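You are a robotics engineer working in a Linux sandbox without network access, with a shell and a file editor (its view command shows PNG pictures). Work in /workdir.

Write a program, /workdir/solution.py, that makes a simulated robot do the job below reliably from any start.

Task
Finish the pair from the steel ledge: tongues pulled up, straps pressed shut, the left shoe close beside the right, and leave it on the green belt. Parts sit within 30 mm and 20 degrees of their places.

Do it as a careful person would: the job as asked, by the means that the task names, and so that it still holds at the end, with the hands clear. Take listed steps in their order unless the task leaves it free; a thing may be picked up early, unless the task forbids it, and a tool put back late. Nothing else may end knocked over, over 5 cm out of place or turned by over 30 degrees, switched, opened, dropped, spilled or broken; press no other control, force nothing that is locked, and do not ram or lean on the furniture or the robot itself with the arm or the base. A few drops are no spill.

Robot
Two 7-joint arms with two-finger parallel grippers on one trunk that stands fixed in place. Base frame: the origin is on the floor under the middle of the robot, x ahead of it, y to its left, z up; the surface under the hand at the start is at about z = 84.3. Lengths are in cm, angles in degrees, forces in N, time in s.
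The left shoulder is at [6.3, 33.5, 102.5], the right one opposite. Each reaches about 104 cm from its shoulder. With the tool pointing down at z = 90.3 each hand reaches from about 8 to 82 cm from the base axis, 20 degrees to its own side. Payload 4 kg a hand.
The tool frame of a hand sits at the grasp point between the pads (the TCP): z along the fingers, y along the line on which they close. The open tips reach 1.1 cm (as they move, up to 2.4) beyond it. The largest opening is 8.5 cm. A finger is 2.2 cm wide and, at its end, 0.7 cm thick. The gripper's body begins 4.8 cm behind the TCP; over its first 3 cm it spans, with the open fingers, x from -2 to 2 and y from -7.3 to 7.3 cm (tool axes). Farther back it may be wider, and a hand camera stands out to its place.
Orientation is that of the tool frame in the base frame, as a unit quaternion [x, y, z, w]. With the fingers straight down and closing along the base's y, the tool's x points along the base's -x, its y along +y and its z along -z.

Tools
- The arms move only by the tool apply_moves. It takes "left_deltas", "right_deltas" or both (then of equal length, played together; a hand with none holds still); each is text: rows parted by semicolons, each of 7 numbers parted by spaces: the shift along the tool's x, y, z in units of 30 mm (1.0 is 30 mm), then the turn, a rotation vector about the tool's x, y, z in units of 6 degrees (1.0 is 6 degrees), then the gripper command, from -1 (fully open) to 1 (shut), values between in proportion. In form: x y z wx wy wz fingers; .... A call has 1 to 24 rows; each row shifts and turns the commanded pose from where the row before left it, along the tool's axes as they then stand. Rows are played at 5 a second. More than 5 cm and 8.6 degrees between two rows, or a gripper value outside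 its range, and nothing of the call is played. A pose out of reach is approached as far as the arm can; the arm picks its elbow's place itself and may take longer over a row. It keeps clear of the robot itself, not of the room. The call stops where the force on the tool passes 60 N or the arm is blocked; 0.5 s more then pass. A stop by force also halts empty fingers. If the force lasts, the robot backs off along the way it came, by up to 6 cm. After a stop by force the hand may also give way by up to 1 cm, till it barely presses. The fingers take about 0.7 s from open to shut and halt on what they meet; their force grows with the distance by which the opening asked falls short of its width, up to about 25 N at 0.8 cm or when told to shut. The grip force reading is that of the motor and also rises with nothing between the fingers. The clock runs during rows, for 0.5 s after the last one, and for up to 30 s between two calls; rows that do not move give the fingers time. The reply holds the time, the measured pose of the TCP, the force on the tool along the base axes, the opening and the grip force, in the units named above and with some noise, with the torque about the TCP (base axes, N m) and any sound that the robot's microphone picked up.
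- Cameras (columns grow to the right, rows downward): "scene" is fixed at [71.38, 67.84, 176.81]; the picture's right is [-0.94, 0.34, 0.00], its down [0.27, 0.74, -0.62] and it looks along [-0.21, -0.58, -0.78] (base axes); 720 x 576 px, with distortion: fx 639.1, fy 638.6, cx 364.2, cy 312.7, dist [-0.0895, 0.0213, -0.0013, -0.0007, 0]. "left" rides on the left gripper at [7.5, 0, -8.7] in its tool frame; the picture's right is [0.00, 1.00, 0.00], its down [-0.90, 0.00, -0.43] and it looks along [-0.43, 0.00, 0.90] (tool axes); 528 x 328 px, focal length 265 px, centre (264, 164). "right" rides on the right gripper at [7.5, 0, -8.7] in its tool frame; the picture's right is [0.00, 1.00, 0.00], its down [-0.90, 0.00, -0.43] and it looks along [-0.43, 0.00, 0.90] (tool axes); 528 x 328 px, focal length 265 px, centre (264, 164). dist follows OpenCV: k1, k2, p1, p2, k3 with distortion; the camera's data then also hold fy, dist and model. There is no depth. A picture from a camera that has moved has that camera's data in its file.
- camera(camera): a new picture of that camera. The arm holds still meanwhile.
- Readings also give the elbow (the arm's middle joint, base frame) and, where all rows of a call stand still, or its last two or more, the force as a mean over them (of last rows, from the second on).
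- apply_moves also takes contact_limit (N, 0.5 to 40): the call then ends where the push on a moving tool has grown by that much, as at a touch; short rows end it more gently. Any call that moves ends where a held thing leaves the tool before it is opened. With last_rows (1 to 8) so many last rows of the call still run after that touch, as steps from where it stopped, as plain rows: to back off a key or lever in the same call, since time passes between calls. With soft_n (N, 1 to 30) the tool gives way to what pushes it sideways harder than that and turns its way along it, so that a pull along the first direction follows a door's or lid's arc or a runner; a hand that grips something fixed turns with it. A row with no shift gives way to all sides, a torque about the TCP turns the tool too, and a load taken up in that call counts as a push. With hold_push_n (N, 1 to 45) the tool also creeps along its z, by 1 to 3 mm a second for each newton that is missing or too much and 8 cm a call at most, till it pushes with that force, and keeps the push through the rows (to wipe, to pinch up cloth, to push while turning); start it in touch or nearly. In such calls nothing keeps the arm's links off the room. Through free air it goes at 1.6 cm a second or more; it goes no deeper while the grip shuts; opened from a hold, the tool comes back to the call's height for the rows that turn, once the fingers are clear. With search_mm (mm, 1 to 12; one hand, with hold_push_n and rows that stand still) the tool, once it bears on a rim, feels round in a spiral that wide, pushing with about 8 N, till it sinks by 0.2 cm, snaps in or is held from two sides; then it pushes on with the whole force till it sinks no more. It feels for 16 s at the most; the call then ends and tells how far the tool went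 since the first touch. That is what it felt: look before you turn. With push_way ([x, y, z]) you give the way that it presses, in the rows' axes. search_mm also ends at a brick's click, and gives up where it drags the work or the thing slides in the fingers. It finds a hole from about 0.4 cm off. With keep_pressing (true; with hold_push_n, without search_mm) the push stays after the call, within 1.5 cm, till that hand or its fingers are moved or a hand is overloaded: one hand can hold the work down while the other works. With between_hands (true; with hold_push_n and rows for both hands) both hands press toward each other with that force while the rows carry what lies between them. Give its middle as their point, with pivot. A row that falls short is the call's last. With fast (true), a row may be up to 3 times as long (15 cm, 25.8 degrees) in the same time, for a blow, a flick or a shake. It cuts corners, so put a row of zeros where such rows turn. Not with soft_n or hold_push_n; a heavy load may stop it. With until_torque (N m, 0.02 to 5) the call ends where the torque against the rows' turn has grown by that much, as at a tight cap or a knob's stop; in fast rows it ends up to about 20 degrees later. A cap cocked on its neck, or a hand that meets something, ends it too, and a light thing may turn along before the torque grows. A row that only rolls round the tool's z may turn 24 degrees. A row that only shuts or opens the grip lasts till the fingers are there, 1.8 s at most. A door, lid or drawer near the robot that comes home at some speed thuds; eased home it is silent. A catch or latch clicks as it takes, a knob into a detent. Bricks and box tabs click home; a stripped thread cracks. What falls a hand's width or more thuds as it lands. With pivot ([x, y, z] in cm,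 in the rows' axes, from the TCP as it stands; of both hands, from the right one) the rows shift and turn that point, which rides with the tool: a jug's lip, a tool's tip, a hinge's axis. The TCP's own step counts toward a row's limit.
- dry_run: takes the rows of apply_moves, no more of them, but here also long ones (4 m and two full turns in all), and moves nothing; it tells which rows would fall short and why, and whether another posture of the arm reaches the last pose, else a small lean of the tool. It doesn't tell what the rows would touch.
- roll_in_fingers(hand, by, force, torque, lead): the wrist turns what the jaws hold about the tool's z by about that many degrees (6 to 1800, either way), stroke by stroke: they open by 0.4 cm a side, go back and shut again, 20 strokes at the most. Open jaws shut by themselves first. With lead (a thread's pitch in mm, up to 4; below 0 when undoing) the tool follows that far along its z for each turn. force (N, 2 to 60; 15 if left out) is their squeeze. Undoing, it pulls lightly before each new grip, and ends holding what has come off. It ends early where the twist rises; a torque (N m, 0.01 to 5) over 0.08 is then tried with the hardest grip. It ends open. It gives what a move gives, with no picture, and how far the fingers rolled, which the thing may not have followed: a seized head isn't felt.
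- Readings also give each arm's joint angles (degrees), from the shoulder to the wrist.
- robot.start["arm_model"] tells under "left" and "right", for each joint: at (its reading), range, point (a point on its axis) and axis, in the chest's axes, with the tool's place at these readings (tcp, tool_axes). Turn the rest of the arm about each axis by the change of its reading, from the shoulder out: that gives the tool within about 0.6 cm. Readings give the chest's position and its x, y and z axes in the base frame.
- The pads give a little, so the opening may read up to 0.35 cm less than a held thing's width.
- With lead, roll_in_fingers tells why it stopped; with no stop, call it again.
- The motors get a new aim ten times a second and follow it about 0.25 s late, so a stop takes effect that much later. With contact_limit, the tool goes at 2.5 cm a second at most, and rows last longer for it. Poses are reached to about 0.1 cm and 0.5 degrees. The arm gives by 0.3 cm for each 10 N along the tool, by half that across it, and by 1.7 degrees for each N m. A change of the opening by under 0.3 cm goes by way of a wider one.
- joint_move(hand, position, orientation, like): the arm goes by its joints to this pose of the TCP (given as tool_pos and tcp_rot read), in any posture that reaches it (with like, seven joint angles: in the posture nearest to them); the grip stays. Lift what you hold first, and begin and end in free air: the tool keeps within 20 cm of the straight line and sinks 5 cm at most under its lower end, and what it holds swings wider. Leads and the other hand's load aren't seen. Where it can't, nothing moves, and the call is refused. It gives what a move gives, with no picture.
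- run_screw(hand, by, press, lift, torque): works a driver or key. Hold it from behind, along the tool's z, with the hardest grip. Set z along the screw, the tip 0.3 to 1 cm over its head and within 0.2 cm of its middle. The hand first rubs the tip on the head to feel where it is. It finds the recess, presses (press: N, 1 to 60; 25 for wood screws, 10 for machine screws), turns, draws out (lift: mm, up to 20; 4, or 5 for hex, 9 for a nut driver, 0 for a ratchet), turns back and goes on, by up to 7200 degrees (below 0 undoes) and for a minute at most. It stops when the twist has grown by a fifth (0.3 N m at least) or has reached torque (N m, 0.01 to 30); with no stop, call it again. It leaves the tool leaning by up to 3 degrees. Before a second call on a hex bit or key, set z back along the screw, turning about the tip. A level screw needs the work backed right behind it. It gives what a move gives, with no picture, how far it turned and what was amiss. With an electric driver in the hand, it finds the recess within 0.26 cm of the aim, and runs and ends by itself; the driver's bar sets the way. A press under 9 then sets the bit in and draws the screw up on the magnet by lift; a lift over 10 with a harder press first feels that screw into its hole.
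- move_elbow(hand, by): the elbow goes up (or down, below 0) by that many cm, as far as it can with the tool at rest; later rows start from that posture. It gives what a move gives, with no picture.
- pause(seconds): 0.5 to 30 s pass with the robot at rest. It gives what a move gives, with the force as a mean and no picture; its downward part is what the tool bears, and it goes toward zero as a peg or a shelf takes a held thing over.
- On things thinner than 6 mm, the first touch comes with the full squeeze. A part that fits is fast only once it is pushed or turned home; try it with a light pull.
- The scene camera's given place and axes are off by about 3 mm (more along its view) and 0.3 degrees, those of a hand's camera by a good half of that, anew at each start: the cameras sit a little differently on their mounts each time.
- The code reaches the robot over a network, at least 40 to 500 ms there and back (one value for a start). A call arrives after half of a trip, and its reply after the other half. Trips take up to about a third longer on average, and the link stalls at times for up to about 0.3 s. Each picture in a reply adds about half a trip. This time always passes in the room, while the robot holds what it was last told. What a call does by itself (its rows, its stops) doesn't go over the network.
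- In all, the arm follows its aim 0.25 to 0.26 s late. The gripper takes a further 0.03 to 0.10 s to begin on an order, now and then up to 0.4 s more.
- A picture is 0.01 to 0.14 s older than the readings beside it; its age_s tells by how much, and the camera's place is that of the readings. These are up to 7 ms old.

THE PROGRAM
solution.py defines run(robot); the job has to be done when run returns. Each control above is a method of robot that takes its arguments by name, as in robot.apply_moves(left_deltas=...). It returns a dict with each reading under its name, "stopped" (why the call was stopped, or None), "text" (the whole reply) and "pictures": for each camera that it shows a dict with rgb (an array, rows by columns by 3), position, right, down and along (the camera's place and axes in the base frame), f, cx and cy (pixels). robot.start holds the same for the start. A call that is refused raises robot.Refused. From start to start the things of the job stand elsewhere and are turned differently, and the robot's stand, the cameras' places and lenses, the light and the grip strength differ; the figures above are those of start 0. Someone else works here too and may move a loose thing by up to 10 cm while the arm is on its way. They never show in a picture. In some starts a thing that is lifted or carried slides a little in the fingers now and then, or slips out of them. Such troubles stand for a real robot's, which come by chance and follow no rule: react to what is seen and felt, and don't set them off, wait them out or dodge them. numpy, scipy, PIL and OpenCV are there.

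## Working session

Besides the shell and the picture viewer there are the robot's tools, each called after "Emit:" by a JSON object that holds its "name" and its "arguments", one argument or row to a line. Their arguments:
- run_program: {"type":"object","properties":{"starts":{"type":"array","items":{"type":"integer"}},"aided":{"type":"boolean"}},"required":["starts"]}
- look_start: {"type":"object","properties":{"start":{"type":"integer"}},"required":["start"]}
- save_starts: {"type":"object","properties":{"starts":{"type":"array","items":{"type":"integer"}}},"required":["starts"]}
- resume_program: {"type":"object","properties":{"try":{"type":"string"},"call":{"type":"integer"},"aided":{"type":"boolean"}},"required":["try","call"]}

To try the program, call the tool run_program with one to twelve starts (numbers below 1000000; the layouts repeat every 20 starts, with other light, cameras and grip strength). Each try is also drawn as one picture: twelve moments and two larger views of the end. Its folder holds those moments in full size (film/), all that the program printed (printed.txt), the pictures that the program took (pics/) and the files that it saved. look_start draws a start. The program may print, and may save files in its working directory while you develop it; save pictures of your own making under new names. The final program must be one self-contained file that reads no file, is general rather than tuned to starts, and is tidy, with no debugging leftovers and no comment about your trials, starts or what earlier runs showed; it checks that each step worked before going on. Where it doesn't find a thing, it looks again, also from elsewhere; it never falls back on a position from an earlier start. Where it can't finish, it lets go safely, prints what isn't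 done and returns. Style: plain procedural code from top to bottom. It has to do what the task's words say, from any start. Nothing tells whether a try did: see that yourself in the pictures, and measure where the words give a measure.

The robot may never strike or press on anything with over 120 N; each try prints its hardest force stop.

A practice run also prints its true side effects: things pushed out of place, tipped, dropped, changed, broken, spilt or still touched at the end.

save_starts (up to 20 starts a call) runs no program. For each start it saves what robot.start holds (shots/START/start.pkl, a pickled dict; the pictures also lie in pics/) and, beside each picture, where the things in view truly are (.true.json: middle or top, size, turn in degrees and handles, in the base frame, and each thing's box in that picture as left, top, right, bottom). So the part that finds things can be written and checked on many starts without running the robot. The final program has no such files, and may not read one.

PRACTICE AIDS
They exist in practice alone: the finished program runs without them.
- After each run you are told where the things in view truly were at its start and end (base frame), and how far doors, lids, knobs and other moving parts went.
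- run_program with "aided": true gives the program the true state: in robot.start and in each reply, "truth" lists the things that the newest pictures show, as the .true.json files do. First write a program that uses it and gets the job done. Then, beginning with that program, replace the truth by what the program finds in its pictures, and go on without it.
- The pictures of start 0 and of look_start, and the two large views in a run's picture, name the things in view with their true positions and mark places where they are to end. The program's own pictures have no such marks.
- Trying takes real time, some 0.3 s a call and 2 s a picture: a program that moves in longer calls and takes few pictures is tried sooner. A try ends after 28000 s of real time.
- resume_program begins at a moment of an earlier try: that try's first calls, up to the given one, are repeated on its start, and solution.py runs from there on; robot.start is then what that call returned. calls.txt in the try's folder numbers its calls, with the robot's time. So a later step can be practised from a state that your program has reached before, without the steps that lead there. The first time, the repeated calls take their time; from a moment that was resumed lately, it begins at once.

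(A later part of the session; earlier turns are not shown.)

Emit:
{"name": "run_program", "arguments": {
  "starts": [101,104,287,278],
  "aided": true
}}

```text
start 101: the program ran to its end; ended at 290 s after 151 calls; force stops 0; side effects: none; picture: runs/021_start101/film.png
truly, at the start (base frame, cm): green belt top [80.0, 0.0, 84.3], turned -90.0 degrees; left shoe of junior size middle [42.0, 33.0, 89.7], turned 145.0 degrees; right shoe of junior size middle [48.4, 9.6, 89.7], turned 57.0 degrees; left shoe strap middle middle [43.7, 31.3, 93.5], turned to 28.8 degrees (shut 0.0, open 54.0); left shoe strap middle [45.9, 30.0, 93.2], turned to 32.0 degrees (shut 0.0, open 57.0); left shoe strap root middle [41.6, 33.0, 93.2], turned to 7.6 degrees (shut 0.0, open 33.0); right shoe strap middle middle [49.7, 11.7, 92.9], turned to 11.0 degrees (shut 0.0, open 36.0); right shoe strap root middle [48.1, 9.5, 93.1], turned to 2.7 degrees (shut 0.0, open 28.0); left shoe tongue middle [43.1, 34.7, 92.2], turned to -55.0 degrees (shut 0.0, open -55.0); right shoe strap middle [51.3, 13.0, 91.5], turned to 20.0 degrees (shut 0.0, open 45.0); right shoe tongue middle [50.1, 8.5, 92.2], turned to -55.0 degrees (shut 0.0, open -55.0); paper wad middle [41.1, 31.7, 88.5], turned 146.0 degrees
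truly, at the end (base frame, cm): green belt top [80.0, 0.0, 84.3], turned -90.0 degrees; left shoe of junior size middle [72.7, 5.0, 89.0], turned -90.0 degrees; right shoe of junior size middle [72.4, -4.9, 89.0], turned -90.0 degrees
truly, parts that move: left shoe strap middle turns from 0 (shut) to 54 (open) degrees: 28.8 at the start, -2.8 to 28.8 on the way, 0.8 at the end; left shoe strap turns from 0 (shut) to 57 (open) degrees: 32 at the start, -3 to 32 on the way, -3 at the end; left shoe strap root turns from 0 (shut) to 33 (open) degrees: 7.6 at the start, -0.1 to 7.7 on the way, 0.7 at the end; right shoe strap middle turns from 0 (shut) to 36 (open) degrees: 11 at the start, -1.6 to 11 on the way, -1.6 at the end; right shoe strap root turns from 0 (shut) to 28 (open) degrees: 2.7 at the start, -0.6 to 2.8 on the way, 0.2 at the end; left shoe tongue turns from 0 (shut) to -55 (open) degrees: -55 at the start, -55 to 12 on the way, 12 at the end; right shoe strap turns from 0 (shut) to 45 (open) degrees: 20 at the start, 0.1 to 20 on the way, 5.1 at the end; right shoe tongue turns from 0 (shut) to -55 (open) degrees: -55 at the start, -55 to -2 on the way, -2 at the end
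The pair is finished and stands on the belt.

start 104: the program ran to its end; ended at 265 s after 119 calls; force stops 0; side effects: none; picture: runs/021_start104/film.png
truly, at the start (base frame, cm): green belt top [65.0, -10.0, 84.3], turned -90.0 degrees; left shoe of junior size middle [36.6, 10.3, 89.7], turned 147.0 degrees; right shoe of junior size middle [30.1, -14.8, 89.7], turned -59.0 degrees; left shoe strap middle middle [38.4, 8.6, 93.5], turned to 28.8 degrees (shut 0.0, open 54.0); left shoe strap root middle [36.2, 10.2, 93.2], turned to 7.6 degrees (shut 0.0, open 33.0); left shoe strap middle [40.6, 7.4, 93.2], turned to 32.0 degrees (shut 0.0, open 57.0); left shoe tongue middle [37.6, 12.0, 92.2], turned to -55.0 degrees (shut 0.0, open -55.0); right shoe strap middle middle [31.4, -16.8, 92.9], turned to 11.0 degrees (shut 0.0, open 36.0); right shoe strap middle [31.9, -18.9, 91.5], turned to 20.0 degrees (shut 0.0, open 45.0); right shoe strap root middle [30.1, -14.5, 93.1], turned to 2.7 degrees (shut 0.0, open 28.0); paper wad middle [35.7, 8.9, 88.5], turned 147.0 degrees; right shoe tongue middle [28.3, -15.8, 92.2], turned to -55.0 degrees (shut 0.0, open -55.0)
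truly, at the end (base frame, cm): green belt top [65.0, -10.0, 84.3], turned -90.0 degrees; left shoe of junior size middle [61.4, 5.0, 89.0], turned -88.0 degrees; right shoe of junior size middle [61.3, -5.1, 89.0], turned -89.0 degrees; finished right shoe tongue middle [58.2, 44.2, 92.8], turned to -0.0 degrees (shut 0.0, open -55.0); finished left shoe tongue middle [60.1, 55.0, 92.8], turned to -0.0 degrees (shut 0.0, open -55.0); finished right shoe strap root middle [60.7, 44.2, 92.4], turned to 0.0 degrees (shut 0.0, open 32.0); finished right shoe strap middle middle [60.2, 41.6, 91.8], turned to -0.0 degrees (shut 0.0, open 45.0); finished right shoe strap middle [59.2, 40.5, 89.9], turned to 0.1 degrees (shut 0.0, open 47.0); finished right shoe of junior size middle [60.5, 44.0, 89.0], turned -95.0 degrees; finished left shoe of junior size middle [62.4, 54.9, 89.0], turned -94.0 degrees
truly, parts that move: left shoe strap middle turns from 0 (shut) to 54 (open) degrees: 28.8 at the start, 0.9 to 28.8 on the way, 1.6 at the end; left shoe strap root turns from 0 (shut) to 33 (open) degrees: 7.6 at the start, -0.8 to 7.6 on the way, -0.8 at the end; left shoe strap turns from 0 (shut) to 57 (open) degrees: 32 at the start, -2.8 to 32 on the way, -2 at the end; left shoe tongue turns from 0 (shut) to -55 (open) degrees: -55 at the start, -55 to 4.6 on the way, 4.6 at the end; right shoe strap middle turns from 0 (shut) to 36 (open) degrees: 11 at the start, -1.2 to 11 on the way, -1.2 at the end; right shoe strap turns from 0 (shut) to 45 (open) degrees: 20 at the start, -0.6 to 20 on the way, 4.5 at the end; right shoe strap root turns from 0 (shut) to 28 (open) degrees: 2.7 at the start, -0.8 to 2.7 on the way, 0 at the end; right shoe tongue turns from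 0 (shut) to -55 (open) degrees: -55 at the start, -55 to 4.3 on the way, 4.3 at the end
The pair is finished and stands on the belt.

start 287: the program ran to its end; ended at 184 s after 103 calls; force stops 0; side effects: none; picture: runs/021_start287/film.png
truly, at the start (base frame, cm): green belt top [65.0, 0.0, 84.3], turned -90.0 degrees; left shoe of junior size middle [38.4, 26.6, 89.7], turned 151.0 degrees; right shoe of junior size middle [30.7, -0.2, 89.7], turned 134.0 degrees; left shoe strap middle middle [40.3, 25.0, 93.5], turned to 28.8 degrees (shut 0.0, open 54.0); left shoe strap root middle [38.1, 26.5, 93.2], turned to 7.6 degrees (shut 0.0, open 33.0); left shoe strap middle [42.6, 24.0, 93.2], turned to 32.0 degrees (shut 0.0, open 57.0); left shoe tongue middle [39.3, 28.3, 92.1], turned to -55.0 degrees (shut 0.0, open -55.0); right shoe strap root middle [30.7, -0.5, 93.1], turned to 2.7 degrees (shut 0.0, open 28.0); right shoe tongue middle [32.2, 1.2, 92.2], turned to -55.0 degrees (shut 0.0, open -55.0); right shoe strap middle middle [28.9, 1.5, 92.9], turned to 11.0 degrees (shut 0.0, open 36.0); paper wad middle [37.7, 25.1, 88.5], turned 151.0 degrees; right shoe strap middle [28.0, 3.4, 91.5], turned to 20.0 degrees (shut 0.0, open 45.0); paper wad middle [29.6, -1.4, 88.5], turned 135.0 degrees; finished right shoe strap middle middle [60.2, 51.6, 91.8], turned to -0.0 degrees (shut 0.0, open 45.0); finished right shoe strap middle [59.2, 50.5, 89.9], turned to 0.1 degrees (shut 0.0, open 47.0); finished right shoe tongue middle [58.2, 54.2, 92.8], turned to -0.0 degrees (shut 0.0, open -55.0)
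truly, at the end (base frame, cm): green belt top [65.0, 0.0, 84.3], turned -90.0 degrees; left shoe of junior size middle [60.1, 5.2, 89.0], turned -90.0 degrees; right shoe of junior size middle [60.3, -5.0, 89.0], turned -90.0 degrees
truly, parts that move: left shoe strap middle turns from 0 (shut) to 54 (open) degrees: 28.8 at the start, -1.1 to 28.8 on the way, 0.1 at the end; left shoe strap root turns from 0 (shut) to 33 (open) degrees: 7.6 at the start, 0.4 to 7.7 on the way, 1.8 at the end; left shoe strap turns from 0 (shut) to 57 (open) degrees: 32 at the start, -3.4 to 32 on the way, -3.4 at the end; left shoe tongue turns from 0 (shut) to -55 (open) degrees: -55 at the start, -55 to 12 on the way, 12 at the end; right shoe strap root turns from 0 (shut) to 28 (open) degrees: 2.7 at the start, -1.3 to 2.7 on the way, -0.5 at the end; right shoe tongue turns from 0 (shut) to -55 (open) degrees: -55 at the start, -55 to 9 on the way, 9 at the end; right shoe strap middle turns from 0 (shut) to 36 (open) degrees: 11 at the start, -0.8 to 11 on the way, -0.8 at the end; right shoe strap turns from 0 (shut) to 45 (open) degrees: 20 at the start, 2.2 to 20 on the way, 7.3 at the end
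The pair is finished and stands on the belt.

start 278: the program ran to its end; ended at 213 s after 102 calls; force stops 0; side effects: none; picture: runs/021_start278/film.png
truly, at the start (base frame, cm): green belt top [70.0, -10.0, 84.3], turned -90.0 degrees; left shoe of junior size middle [38.4, 22.8, 89.7], turned -130.0 degrees; right shoe of junior size middle [43.3, -10.1, 89.7], turned -138.0 degrees; right shoe strap middle middle [41.5, -11.8, 92.9], turned to 11.0 degrees (shut 0.0, open 36.0); left shoe strap root middle [38.4, 22.5, 93.2], turned to 7.6 degrees (shut 0.0, open 33.0); right shoe strap root middle [43.6, -10.1, 93.1], turned to 2.7 degrees (shut 0.0, open 28.0); left shoe strap middle middle [40.3, 24.4, 93.5], turned to 28.8 degrees (shut 0.0, open 54.0); right shoe strap middle [39.6, -12.7, 91.5], turned to 20.0 degrees (shut 0.0, open 45.0); left shoe tongue middle [36.8, 24.1, 92.2], turned to -55.0 degrees (shut 0.0, open -55.0); right shoe tongue middle [42.0, -8.6, 92.1], turned to -55.0 degrees (shut 0.0, open -55.0); left shoe strap middle [41.7, 26.5, 93.2], turned to 32.0 degrees (shut 0.0, open 57.0); paper wad middle [44.4, -11.2, 88.5], turned -137.0 degrees; paper wad middle [39.6, 21.9, 88.5], turned -130.0 degrees
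truly, at the end (base frame, cm): green belt top [70.0, -10.0, 84.3], turned -90.0 degrees; left shoe of junior size middle [66.2, 5.2, 89.0], turned -91.0 degrees; right shoe of junior size middle [65.9, -5.0, 89.0], turned -90.0 degrees; finished right shoe tongue middle [63.2, 44.2, 92.8], turned to -0.0 degrees (shut 0.0, open -55.0); finished left shoe tongue middle [65.1, 55.0, 92.8], turned to -0.0 degrees (shut 0.0, open -55.0); finished right shoe strap root middle [65.7, 44.2, 92.4], turned to 0.0 degrees (shut 0.0, open 32.0); finished right shoe strap middle middle [65.2, 41.6, 91.8], turned to -0.0 degrees (shut 0.0, open 45.0); finished left shoe strap root middle [67.5, 54.6, 92.4], turned to 0.0 degrees (shut 0.0, open 32.0); finished right shoe strap middle [64.2, 40.5, 89.9], turned to 0.1 degrees (shut 0.0, open 47.0)
truly, parts that move: right shoe strap middle turns from 0 (shut) to 36 (open) degrees: 11 at the start, -0.8 to 11 on the way, -0.8 at the end; left shoe strap root turns from 0 (shut) to 33 (open) degrees: 7.6 at the start, -2.1 to 7.6 on the way, -1.7 at the end; right shoe strap root turns from 0 (shut) to 28 (open) degrees: 2.7 at the start, -1.2 to 3.1 on the way, -0.4 at the end; left shoe strap middle turns from 0 (shut) to 54 (open) degrees: 28.8 at the start, 1.6 to 28.8 on the way, 1.6 at the end; right shoe strap turns from 0 (shut) to 45 (open) degrees: 20 at the start, 0.7 to 20 on the way, 5.7 at the end; left shoe tongue turns from 0 (shut) to -55 (open) degrees: -55 at the start, -55 to 9.9 on the way, 9.8 at the end; right shoe tongue turns from 0 (shut) to -55 (open) degrees: -55 at the start, -55 to 0.7 on the way, 0.6 at the end; left shoe strap turns from 0 (shut) to 57 (open) degrees: 32 at the start, -2 to 32 on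 the way, 1.7 at the end
The pair is finished and stands on the belt.
```

```bash
cd /workdir && ls && python3 dev/rep.py 021 | head -80; awk 'length>120' dev/main.py | wc -l; wc -l dev/main.py
```

```text
all_truth.txt
dev
pics
runs
shots
solution.py
start0
===== runs/021_start101 The pair is finished and stands on the belt.
s95/86 s66 s92/71 
 pull_tongue None: {None} {left 20 1 16} 
 carry None: {right 10 1 15 10} s84 s87 !!15 None ['right hand out of reach, approached as far as the arm can: row 2 (row 2: joint 6 at its end (1 is at t s81 {left 20 1 12} !!17 None ['right hand out of reach, approached as far as the arm can: row 1 (row 1: joint 6 at its end (1 is at t s87/57 s88 Lo0 Ro48 T-58 s83 T-3 =>-55.0 -2.0 
 pull_tongue None: {left 25 0 20} s87 s87 Lo42 Ro0 T-58 s87 T-9 {left 25 0 20} s89 s87 Lo40 Ro0 T-9 s87 T9 =>12.0 -2.0 
 press_strap left: {left 20 0 17} s87 s89 T9 s90 Ls25 Lo0 =>[0.7, 0.8, -3.0] [2.5, 10.5, 19.5] 
 press_strap right: {left 20 0 19} s88 s89 T-2 s92 Rs33 Ro0 =>[0.7, 0.8, -3.0] [0.2, -1.6, 5.1] s87 {right -10 7 15 10} 
 carry right: {right -10 7 15 10} s94/57 s83 c96 !!99 None ['right hand out of reach, approached as far as the arm can: row 1 (row 1: joint 4 at its end (1 is at t s91 s87/83 
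 carry left: {left 20 0 14 10} !!102 None ['right hand out of reach, approached as far as the arm can: row 1 (row 1: joint 4 at its end (1 is at t s91 s88 c113 s91 s86 
 carry left: {left 20 0 20 10} s89 s91 c131 s91/80 
 check left: {left 25 0 18} s86/86 s88/86 T9 s92/83 Ls27 Lo0 
 check right: {left 25 0 18} s92/92 s88/77 T-5 s95/79 Rs35 Ro0 cpu 18.67
===== runs/021_start104 The pair is finished and stands on the belt.
s93/91/61 s- s93/71 
 pull_tongue None: {None} {right 25 0 10} {right 25 0 11} {left 25 0 18} 
 carry None: {left 10 1 16 10} s95 s88 c12 s96 {left 25 0 18} s96 s83 Lo0 Ro64 T-58 s83 T3 =>-55.0 4.3 
 pull_tongue None: {left 25 0 20} s96 s82 Lo68 Ro0 T-57 s88 T3 =>4.6 4.3 
 press_strap left: {left 20 0 20} s89 s84 T1 s91 Ls41 Lo1 =>[-0.7, 1.6, -1.9] [2.6, 10.5, 19.5] 
 press_strap right: {left 20 0 18} s95 s85 T4 s98 Rs51 Ro0 =>[-0.7, 1.6, -1.9] [0.0, -1.2, 4.5] s91/89/61 {left 20 0 18 10} 
 carry right: {left 20 0 18 10} s86 s87 c80 s91 s91/91/60 
 carry left: {left 20 0 20 10} s92/67 s91 c99 s88/86 
 check left: {left 25 0 18} s94/90 s92/86 T-1 s96/81 Ls46 Lo0 
 check right: {left 25 0 18} s95/93 s89/84 T1 s89/83 Rs60 Ro0 cpu 9.772
===== runs/021_start278 The pair is finished and stands on the belt.
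s92/87/80/75 s95 s97/95/68/67 
 pull_tongue None: {right 25 0 20} s98 s85 Lo0 Ro50 T-58 s87 T2 =>-55.0 0.7 
 pull_tongue None: {left 20 1 5} s92 s92 Lo76 Ro1 T-58 s92 T9 =>9.9 0.7 
 press_strap left: {left 20 0 20} s93 s92 T8 s95 Ls47 Lo3 =>[-1.7, 1.6, 1.7] [2.5, 10.7, 19.7] 
 press_strap right: {left 20 0 18} s94 s93 T0 s92 Rs50 Ro3 =>[-1.7, 1.6, 1.7] [-0.4, -0.8, 5.7] s89/81/76/75 {left 20 0 18 10} 
 carry right: {left 20 0 18 10} s97 s93 c64 s85 s91/80/75 
 carry left: {left 20 0 20 10} s94 s92 c82 s89/87 
 check left: {left 25 0 20} s93/88 s88/83 T8 s96/83 Ls45 Lo0 
 check right: {left 25 0 18} s97/96 s86/85 T0 s97/81 Rs43 Ro0 cpu 9.033
===== runs/021_start287 The pair is finished and stands on the belt.
s95/91 s93 s94/93/67 
 pull_tongue None: {left 25 0 18} s93 s91 Lo5 Ro61 T-58 s87 T9 =>-55.0 9.0 
 pull_tongue None: {left 25 0 20} s94 s85 Lo69 Ro3 T-58 s92 T10 =>12.0 9.0 
 press_strap left: {left 20 0 20} s92 s92 T10 s91 Ls30 Lo0 =>[1.8, 0.1, -3.4] [2.5, 10.8, 19.7] 
 press_strap right: {left 20 0 18} s92 s91 T8 s93 Rs44 Ro3 =>[1.8, 0.1, -3.4] [-0.5, -0.8, 7.3] s92 {left 20 0 18 10} 
 carry right: {left 20 0 18 10} s94 s86 c65 s85 s92/86 
 carry left: {left 20 0 20 10} s94 s88 c83 s92/78 
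 check left: {left 25 0 20} s96/86 s92/84 T10 s96/77 Ls28 Lo0 
 check right: {left 25 0 18} s97/92 s88/85 T7 s95/81 Rs39 Ro0 cpu 8.348
0
895 dev/main.py
```

```bash
cd /workdir && sed -n 1,470p dev/main.py
```

```text
"""Finishes a pair of shoes: tongues up, straps shut, side by side on the green belt.

A shoe's pose is [x, y, z, yaw]: the point under its middle and its turn. In the shoe's own
axes x runs to its right, y to its toe and z up. Lengths are in cm, angles in degrees.
"""
import itertools
import math

import cv2
import numpy as np
from scipy.interpolate import CubicSpline
from scipy.spatial.transform import Rotation as Rot

# The station.
BELT_Z = 84.3
LEDGE_Z = BELT_Z + 0.7
BELT_WIDTH = 50.0
TRAVEL_Z = LEDGE_Z + 23.0
POSTS = np.array([[-5.6, 0.0], [6.0, 33.0], [6.0, -33.0]])  # the robot's mast and the feet of its arms

# The hand, in the tool's axes.
OPEN, SHUT = -1.0, 1.0
CAMERA = np.array([7.5, 0.0, -8.7])
FINGER_EDGE = np.array([1.1, 0.0, 2.4])  # the edge of the shut fingertips on the camera's side
FACING_TOE = Rot.from_matrix([[0, 1, 0], [1, 0, 0], [0, 0, -1]])

# The shoe. The collar's half runs from its front tip to the heel: x, y, z, radius.
COLLAR_HALF = np.array([
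    [1.58, -1.34, 8.34, 0.20], [1.90, -2.44, 8.50, 0.25], [2.22, -3.49, 8.23, 0.31], [2.41, -4.57, 7.83, 0.36],
    [2.40, -5.76, 7.56, 0.40], [2.25, -6.90, 7.64, 0.41], [1.89, -7.94, 7.98, 0.42], [1.37, -8.70, 8.43, 0.42],
    [0.77, -9.21, 8.81, 0.42], [0.00, -9.39, 9.02, 0.42]])
COLLAR = CubicSpline(np.linspace(0, 1, 19), np.vstack([COLLAR_HALF, COLLAR_HALF[-2::-1] * [-1, 1, 1, 1]]))(
    np.linspace(0, 1, 61))
UPPER = np.array([[x, y, z] for y, z, half in
                  ((1.5, 6.8, 1.6), (3.5, 5.8, 2.0), (5.5, 4.9, 2.2), (7.5, 4.3, 1.6), (8.8, 3.9, 0.7))
                  for x in (-half, 0, half)])
SOLE = np.array([[side * x, y, 2.0] for side in (-1, 1) for x, y in
                 ((0.8, 10.5), (2.3, 9.2), (3.4, 7.3), (4.0, 5.0), (3.8, 2.0), (3.3, -2.0), (3.3, -5.5),
                  (2.8, -8.3), (1.3, -10.1))])
SPINE = np.array([[0.0, y, 0.0] for y in np.linspace(-7.0, 6.6, 9)])
HALF_WIDTH = 4.3
TONGUE_HINGE = np.array([0.0, -0.9, 8.1])
TONGUE_RIM = np.array([[x, -3.3 - 0.19 * x * x, 9.44 - 0.19 * x * x] for x in np.linspace(-1.4, 1.4, 9)])
LABEL_SHUT = np.array([[3.45, -0.8, 6.0], [3.6, -1.0, 5.4]])  # the strap's orange label, on a right shoe
LABEL_OPEN = np.array([[4.7, -0.45, 6.5], [5.1, -0.3, 6.9], [5.2, 0.0, 7.6], [5.0, 0.35, 8.3]])
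STRAP_POINT = np.array([0.35, -0.7, 5.7])  # midway between the strap's end and the shoe's other side
HEEL_POINT = np.array([0.0, -4.8, 5.5])  # a hold that leaves the strap and the tongue alone
OUTWARD = {'left': -1.0, 'right': 1.0}

# The job.
PAIR_SPACING = 10.0
PAIR_YAW = -90.0  # toes away from the robot, as the finished pairs stand
TONGUE_AIM, TONGUE_LEAST = -4.0, -9.0  # a tongue's place is 0; pushed in, it stands at -55
FAR_VIEW, NEAR_VIEW = 28.0, 19.0
LEAST_SCORE = 0.55
LIFT = 2.0


def wrap(angle):
    return (angle + 180.0) % 360.0 - 180.0


def placed(pose, points):
    """Points of a shoe in the base frame; pose may hold many poses."""
    pose, points = np.asarray(pose, float)[..., None, :], np.asarray(points, float)
    c, s = np.cos(np.radians(pose[..., 3])), np.sin(np.radians(pose[..., 3]))
    x, y, z = points[..., 0], points[..., 1], points[..., 2]
    return np.stack([pose[..., 0] + c * x - s * y, pose[..., 1] + s * x + c * y, pose[..., 2] + z], -1)


def near(pose, other, distance, angle):
    return np.linalg.norm(pose[:2] - other[:2]) < distance and abs(wrap(pose[3] - other[3])) < angle


def gap(poses, other):
    """The least room between a shoe at any of these poses and another shoe."""
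    apart = placed(poses, SPINE)[..., None, :2] - placed(other, SPINE)[:, :2]
    return np.linalg.norm(apart, axis=-1).min() - 2 * HALF_WIDTH


# ---------------------------------------------------------------- pictures

def prepared(picture):
    """The picture with the colour maps that the searches use."""
    pic = dict(picture)
    for key in ('position', 'right', 'down', 'along'):
        pic[key] = np.asarray(pic[key], float)
    r, g, b = cv2.split(cv2.GaussianBlur(np.asarray(pic['rgb'], np.float32), (0, 0), 0.6))
    pic['orange'] = np.maximum(r - np.maximum(g, b), 0)
    red = r + np.maximum(r - 195, 0)  # in bright light the camera clips the red first
    pic['mask'] = ((red - np.maximum(1.2 * g, b)) / (red + 25) > 0.13).astype(np.float32)
    pic['green'] = (g - (r + b) / 2) / (g + 25)
    pic['bright'] = (r + g + b) / 3
    pic['colour'] = np.maximum(np.maximum(r, g), b) - np.minimum(np.minimum(r, g), b)
    return pic


def distort(pic, x, y):
    k1, k2, p1, p2, k3 = pic.get('dist', np.zeros(5))
    r2 = np.minimum(x * x + y * y, 1.5)
    s = 1 + r2 * (k1 + r2 * (k2 + r2 * k3))
    return x * s + 2 * p1 * x * y + p2 * (r2 + 2 * x * x), y * s + p1 * (r2 + 2 * y * y) + 2 * p2 * x * y


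def project(pic, points):
    """The pixels of points, and how many pixels one cm spans there."""
    d = points - pic['position']
    depth = np.maximum(d @ pic['along'], 1.0)
    x, y = distort(pic, d @ pic['right'] / depth, d @ pic['down'] / depth)
    pixels = np.stack([pic['cx'] - 0.5 + pic['f'] * x, pic['cy'] - 0.5 + pic.get('fy', pic['f']) * y], -1)
    return pixels, pic['f'] / depth


def on_level(pic, pixel, z):
    """Where the ray through this pixel meets the level z."""
    u = (pixel[0] + 0.5 - pic['cx']) / pic['f']
    v = (pixel[1] + 0.5 - pic['cy']) / pic.get('fy', pic['f'])
    x, y = u, v
    for _ in range(4):
        bent_x, bent_y = distort(pic, x, y)
        x, y = x + u - bent_x, y + v - bent_y
    ray = pic['along'] + x * pic['right'] + y * pic['down']
    return pic['position'] + ray * (z - pic['position'][2]) / min(ray[2], -0.02)


def sample(image, pixels):
    flat = pixels.reshape(-1, pixels.shape[-2], 2).astype(np.float32)
    return cv2.remap(image, flat[..., 0], flat[..., 1], cv2.INTER_LINEAR).reshape(pixels.shape[:-1])


def in_view(pic, pixels):
    rows, cols = pic['bright'].shape
    return (pixels[..., 0] > 3) & (pixels[..., 0] < cols - 4) & (pixels[..., 1] > 3) & (pixels[..., 1] < rows - 4)


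def collar_outline(pic, pose, collar=COLLAR):
    """The collar's outer edge in the picture, the outward direction there, and the pixels per cm."""
    pixels, scale = project(pic, placed(pose, collar[:, :3]))
    along = np.gradient(pixels, axis=-2)
    out = np.stack([along[..., 1], -along[..., 0]], -1) / (np.linalg.norm(along, axis=-1, keepdims=True) + 1e-9)
    return pixels + out * (collar[:, 3] * scale)[..., None], out, scale


def collar_edges(pic, pose, reach):
    """Where the orange really ends, within reach of the collar's expected outer edge."""
    edge, out, scale = collar_outline(pic, pose)
    span = max(2.5, reach * scale.mean())
    steps = np.arange(-span - 2, span + 2.01, 0.5)
    lines = edge[:, None] + out[:, None] * steps[:, None]
    orange, mask = sample(pic['orange'], lines), sample(pic['mask'], lines)
    drop = (orange[:, 2:-6] - orange[:, 6:-2]) * (1.05 - mask[:, 8:])
    k = drop.argmax(1).clip(1, drop.shape[1] - 2)
    i = np.arange(len(k))
    a, b, c = (orange[i, k + j + 2] - orange[i, k + j + 6] for j in (-1, 0, 1))
    shift = steps[k + 4] + 0.25 * np.clip((c - a) / np.maximum(2 * b - a - c, 1e-3), -2, 2)
    found = (drop[i, k] > 14) & (mask[i, k] + mask[i, k + 2] > 0.4) & in_view(pic, edge)
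    return edge + out * shift[:, None], out, found, scale


def fit_collar(pic, pose):
    """Lays the collar on its picture, and sets the camera's place right along its view as it does so.

    Returns the share of the collar's edge that agrees, the pose, and the picture with that better place.
    """
    steps = np.array([[1, 0, 0, 0], [0, 1, 0, 0], [0, 0, 0, 10], [*pic['along'], 0]], float)
    change = np.zeros(4)
    for reach in (0.9, 0.6, 0.4, 0.25, 0.25):
        seen, out, found, scale = collar_edges(pic, pose + change @ steps, reach)
        if found.sum() < 10:
            return 0.0, pose, pic
        damping = 0.05 * scale.mean() ** 2 * np.diag([1, 1, 1, 0])
        doubt = np.diag([0, 0, 0, 3.0])
        for _ in range(2):
            trials = pose + (change + np.vstack([np.zeros(4), 0.01 * np.eye(4)])) @ steps
            miss = ((collar_outline(pic, trials)[0] - seen) * out).sum(-1)
            slope = (miss[1:] - miss[0]) / 0.01
            weighted = slope * found / (1 + (miss[0] / max(0.6, 0.3 * reach * scale.mean())) ** 2)
            change -= np.linalg.solve(weighted @ slope.T + damping + doubt, weighted @ miss[0] + doubt @ change)
            change[3] = np.clip(change[3], -1.8, 1.8)
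    pose = pose + change[:3] @ steps[:3]
    pic = dict(pic, position=pic['position'] - change[3] * pic['along'])
    miss = ((collar_outline(pic, pose)[0] - seen) * out).sum(-1)
    return float(np.mean(found * np.exp(-(miss / np.maximum(0.9, 0.13 * scale)) ** 2))), pose, pic


def body_agrees(pic, pose):
    """From 0 to 1: how well a black upper on a white sole shows at this pose."""
    upper, sole = project(pic, placed(pose, UPPER))[0], project(pic, placed(pose, SOLE))[0]
    seen = in_view(pic, upper)
    if seen.sum() < 5:
        return 0.7
    bright, colour = sample(pic['bright'], upper)[seen], sample(pic['colour'], upper)[seen]
    level = np.median(bright)
    black = np.mean((bright < min(level + 25, 115)) & (colour < 14 + 0.2 * bright))
    white = np.sum((sample(pic['bright'], sole) > level + 55) & (sample(pic['colour'], sole) < 50))
    return 0.6 * black + 0.4 * min(1.0, white / 6)


def floor_under(x, belt_edge):
    return float(np.interp(x, [belt_edge + 1.0, belt_edge + 11.0], [LEDGE_Z, BELT_Z]))


def shoes_in(pic, belt_edge):
    """Every upright shoe in the picture, the best first, with its score, its pose and the picture as fitted."""
    count, labels, stats, centres = cv2.connectedComponentsWithStats(pic['mask'].astype(np.uint8))
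    shifts = np.arange(-2.1, 2.2, 0.6)
    grid = np.array([[x, y, 0, yaw] for yaw in range(0, 360, 12) for x in shifts for y in shifts], float)
    grid[:, :2] -= placed(grid * [0, 0, 0, 1], [[0, -6.0, 0]])[:, 0, :2]
    shoes = []
    for k in range(1, count):
        middle = on_level(pic, centres[k], LEDGE_Z + 7.5)
        scale = project(pic, middle)[1]
        if not (4 < stats[k, cv2.CC_STAT_AREA] / scale ** 2 < 70 and 5 < middle[0] < 110 and abs(middle[1]) < 80):
            continue
        blob = cv2.GaussianBlur((labels == k).astype(np.float32), (0, 0), 0.25 * scale)
        poses = grid + [middle[0], middle[1], floor_under(middle[0], belt_edge), 0]
        edge, out, _ = collar_outline(pic, poses, COLLAR[::2])
        match = (sample(blob, edge - out * 0.4 * scale) - sample(blob, edge + out * 0.6 * scale)).mean(1)
        match = match.reshape(-1, len(shifts) ** 2)
        fits = []
        for turn in np.argsort(-match.max(1))[:8]:
            pose = poses[turn * match.shape[1] + match[turn].argmax()]
            pose[2] = floor_under(pose[0], belt_edge)
            share, pose, fitted = fit_collar(pic, pose)
            fits.append({'score': share * (0.5 + 0.5 * body_agrees(fitted, pose)), 'pic': fitted,
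                         'pose': np.array([*pose[:3], wrap(pose[3])])})
        shoes.append(max(fits, key=lambda fit: fit['score']))
    return sorted((shoe for shoe in shoes if shoe['score'] > LEAST_SCORE), key=lambda shoe: -shoe['score'])


def tongue_angle(pic, pose):
    """The angle at which the tongue's orange rim shows best, or None where it doesn't show."""
    angles = np.arange(-58.0, 15.0)
    turns = Rot.from_euler('x', -angles[:, None], degrees=True).as_matrix()
    rims = (TONGUE_RIM - TONGUE_HINGE) @ turns.transpose(0, 2, 1) + TONGUE_HINGE
    orange = cv2.GaussianBlur(pic['orange'], (0, 0), 1.0)
    on, before = (sample(orange, project(pic, placed(pose, rims + [0, shift, 0]))[0]) for shift in (0.0, 0.6))
    match = (on - before).mean(1)
    return float(angles[match.argmax()]) if match.max() > 12 else None


def label_strength(pic, pose, side, spots):
    """How orange the picture is at the strongest of these places of the strap's label."""
    pixels, scale = project(pic, placed(pose, spots * [OUTWARD[side], 1, 1]))
    return float(sample(cv2.GaussianBlur(pic['orange'], (0, 0), 0.2 * scale.mean()), pixels).max())


def greenness(pic, xs):
    """For each distance x ahead of the robot, how green the table's level shows; nan where it is out of view."""
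    x, y = np.meshgrid(xs, np.arange(-35.0, 35.0), indexing='ij')
    pixels = project(pic, np.stack([x, y, np.full_like(x, BELT_Z)], -1))[0]
    rows = zip(sample(pic['green'], pixels), in_view(pic, pixels))
    return np.array([np.percentile(row[seen], 65) if seen.sum() > 15 else np.nan for row, seen in rows])


def belt_edge_in(pics):
    """The x of the belt's near edge, or None. Sheen may pale the edge, so it is traced back from the deep green."""
    xs = np.arange(10.0, 115.0, 0.5)
    green = np.array([greenness(pic, xs) for pic in pics])
    deep = np.flatnonzero((green > 0.13).any(0) & (xs > 25))
    stretch = max(np.split(deep, np.flatnonzero(np.diff(deep) > 8) + 1), key=len)
    if len(stretch) < 30:
        return None
    first = stretch[0]
    steel = np.median(green[:, first - 30:first - 20], axis=1)
    pale = (green > steel[:, None] + 0.05).any(0)
    return float(next((xs[k] for k in range(first, first - 20, -1) if not pale[k - 1]), xs[first]))


# ---------------------------------------------------------------- the arms' reach

def arm_of(start, hand):
    model = start['arm_model'][hand]
    axes, chest = np.array(start['chest axes']), np.array(start['chest position'])
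    joint_axes = np.array(model['axis']) @ axes
    return {'at': np.array(model['at']), 'low': np.array(model['range'])[:, 0], 'high': np.array(model['range'])[:, 1],
            'points': np.array(model['point']) @ axes + chest,
            'axes': joint_axes / np.linalg.norm(joint_axes, axis=1)[:, None],
            'tcp': np.array(model['tcp']) @ axes + chest, 'turn': (np.array(model['tool_axes']) @ axes).T}


def forward(arm, joints):
    """The tool's place and turn, and a point and the axis of each joint, at these joint angles."""
    turn, shift = np.eye(3), np.zeros(3)
    points, axes = [], []
    steps = Rot.from_rotvec(arm['axes'] * (joints - arm['at'])[:, None], degrees=True).as_matrix()
    for point, axis, step in zip(arm['points'], arm['axes'], steps):
        points.append(turn @ point + shift)
        axes.append(turn @ axis)
        shift = shift + turn @ (point - step @ point)
        turn = turn @ step
    return turn @ arm['tcp'] + shift, turn @ arm['turn'], np.array(points), np.array(axes)


def posture_for(arm, target, joints):
    """Joint angles for a tool pose, elbow up, and their margin to the limits (below 0: out of reach)."""
    joints = np.array(joints, float)
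    middle, half = (arm['high'] + arm['low']) / 2, (arm['high'] - arm['low']) / 2
    wanted = target[1].as_matrix()
    for step in range(40):
        tcp, turn, points, axes = forward(arm, joints)
        miss = np.concatenate([(target[0] - tcp) / 30, Rot.from_matrix(wanted @ turn.T).as_rotvec()])
        if step > 15 and np.linalg.norm(miss) < 1e-3:
            break
        jacobian = np.vstack([np.cross(axes, tcp - points).T / 30, axes.T])
        inverse = jacobian.T @ np.linalg.inv(jacobian @ jacobian.T + 1e-3 * np.eye(6))
        change = inverse @ miss
        if step < 15:
            pull = -0.5 * ((joints - middle) / half) ** 9
            pull[:3] += 0.004 * np.cross(axes[:3], points[3] - points[:3])[:, 2]
            change += pull - inverse @ (jacobian @ pull)
        change *= min(1.0, 0.5 / (np.abs(change).max() + 1e-9))
        joints = np.clip(joints + np.degrees(change), arm['low'], arm['high'])
    if np.linalg.norm(miss) > 3e-3 or points[3, 2] < TRAVEL_Z + 5:
        return joints, -1.0
    wrist_room = np.linalg.norm(POSTS - points[5, :2], axis=1).min() - 11.0
    return joints, min((joints - arm['low']).min(), (arm['high'] - joints).min(), 4 * wrist_room)


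def best_posture(arm, way):
    """The posture to begin a way of tool poses in, and the least margin along that way."""
    best = (None, -1.0)
    for roll in (-120.0, 0.0, 120.0):
        first, margin = posture_for(arm, way[0], [0, 25, 0, 85, 0, 70, roll])
        joints = first
        for target in way[1:]:
            if margin <= best[1]:
                break
            joints, next_margin = posture_for(arm, target, joints)
            margin = min(margin, next_margin)
        if margin > best[1]:
            best = (first, margin)
    return best


def tool_at(pose, point, tilt):
    """The tool at a point of a shoe: fingers across it, camera on the toe's side, leaning back by tilt."""
    return placed(pose, [point])[0], Rot.from_euler('ZX', [pose[3], tilt], degrees=True) * FACING_TOE


def part_at(pose, point, tilt, part):
    """As tool_at, but with that part of the hand at the point."""
    position, turn = tool_at(pose, point, tilt)
    return position - turn.apply(part), turn


def view_of(pose, tilt, distance, aside=0.0):
    """The tool pose from which its camera looks down on the tongue and the strap."""
    slant = math.radians(tilt - 15)
    camera = [aside, -3.5 - distance * math.sin(slant), 8.5 + distance * math.cos(slant)]
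    return part_at(pose, camera, tilt, CAMERA)


# ---------------------------------------------------------------- moving

def tool_now(rig, hand):
    return np.array(rig['reply'][hand + '_tool_pos']), Rot.from_quat(rig['reply'][hand + '_tcp_rot'])


def rows_along(begin, way, grip, step, turn_step):
    position, turn = begin
    rows = []
    for next_position, next_turn in way:
        twist = (turn.inv() * next_turn).as_rotvec(degrees=True)
        count = max(1, math.ceil(np.linalg.norm(next_position - position) / step),
                    math.ceil(np.linalg.norm(twist) / turn_step))
        for _ in range(count):
            rows.append([*turn.inv().apply(next_position - position) / count / 3, *twist / count / 6, grip])
            turn = turn * Rot.from_rotvec(twist / count, degrees=True)
        position = next_position
    return rows


def rows_text(rows):
    return '; '.join(' '.join('%.4f' % value for value in row) for row in rows)


def play(rig, hand, rows, **options):
    """Plays the rows; False if they were refused or stopped."""
    for first in range(0, len(rows), 24):
        try:
            rig['reply'] = rig['robot'].apply_moves(**{hand + '_deltas': rows_text(rows[first:first + 24])}, **options)
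        except rig['robot'].Refused:
            return False
        if rig['reply']['stopped']:
            return False
    return True


def move(rig, hand, way, grip, step=3.5, turn_step=7.0, **options):
    """Moves the tool straight through these poses; True if it got to the last one."""
    rows = rows_along(tool_now(rig, hand), way, grip, step, turn_step) + [[0, 0, 0, 0, 0, 0, grip]] * 2
    if not play(rig, hand, rows, **options):
        return False
    position, turn = tool_now(rig, hand)
    return np.linalg.norm(position - way[-1][0]) < 0.7 and (turn.inv() * way[-1][1]).magnitude() < math.radians(3)


def in_reach(rig, hand, way):
    rows = rows_along(tool_now(rig, hand), way, OPEN, 100.0, 180.0)
    try:
        return not rows or 'short' not in rig['robot'].dry_run(**{hand + '_deltas': rows_text(rows)})['text']
    except rig['robot'].Refused:
        return False


def rise(rig, hand, z, grip):
    position, turn = tool_now(rig, hand)
    if position[2] < z - 0.5:
        move(rig, hand, [(np.array([position[0], position[1], z]), turn)], grip, step=2.5)


def swing(rig, hand, target, joints):
    """Takes the empty hand through free air to a pose, in this posture; True if it got there."""
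    position = tool_now(rig, hand)[0]
    same_posture = np.abs(np.array(rig['reply'][hand + '_joint angles']) - joints).max() < 45
    short_way = np.linalg.norm(target[0] - position) < 20 and position[2] > LEDGE_Z + 14
    if same_posture and short_way and in_reach(rig, hand, [target]) and move(rig, hand, [target], OPEN):
        return True
    rise(rig, hand, TRAVEL_Z, OPEN)
    try:
        rig['reply'] = rig['robot'].joint_move(hand=hand, position=[float(v) for v in target[0]],
                                               orientation=[float(v) for v in target[1].as_quat()],
                                               like=[float(v) for v in joints])
    except rig['robot'].Refused:
        return False
    return not rig['reply']['stopped'] and np.linalg.norm(tool_now(rig, hand)[0] - target[0]) < 1.5


def park(rig, hand):
    """Takes a hand up and out to its own side."""
    if hand in rig['parked']:
        return
    joints = np.array([-40.0, 0.0, 0.0, 88.0, 0.0, 92.0, np.clip(rig['reply'][hand + '_joint angles'][6], -150, 150)])
    position, turn = forward(rig['arms'][hand], joints)[:2]
    if swing(rig, hand, (position, Rot.from_matrix(turn)), joints):
        rig['parked'].add(hand)


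def send(rig, hand, target, joints):
    """As swing, with the other hand out of the way first."""
    park(rig, 'right' if hand == 'left' else 'left')
    rig['parked'].discard(hand)
    return swing(rig, hand, target, joints)


# ---------------------------------------------------------------- keeping track of the shoes

def take_picture(rig, camera):
    return prepared(rig['robot'].camera(camera=camera)['pictures'][camera])


def views_from_elsewhere(rig):
    """Yields pictures of the ledge and the belt: from the scene camera, then from the hands at several places."""
    park(rig, 'left')
    park(rig, 'right')
    yield take_picture(rig, 'scene')
    for hand, x, y in (('left', 38, 22), ('left', 54, 22), ('left', 38, 42),
                       ('right', 38, -8), ('right', 54, -8), ('right', 38, -28), ('right', 66, -12)):
        target = tool_at([x, y, LEDGE_Z, -90.0], [0, 0, 34.0], 10.0)
        joints, margin = best_posture(rig['arms'][hand], [target])
        if margin > 0 and send(rig, hand, target, joints):
            yield take_picture(rig, hand)


def survey(rig):
    """Finds the belt, the two shoes on the ledge, and the shoes that are on the belt already."""
    pics = [prepared(picture) for picture in rig['robot'].start['pictures'].values()]
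    more = views_from_elsewhere(rig)
    while True:
```

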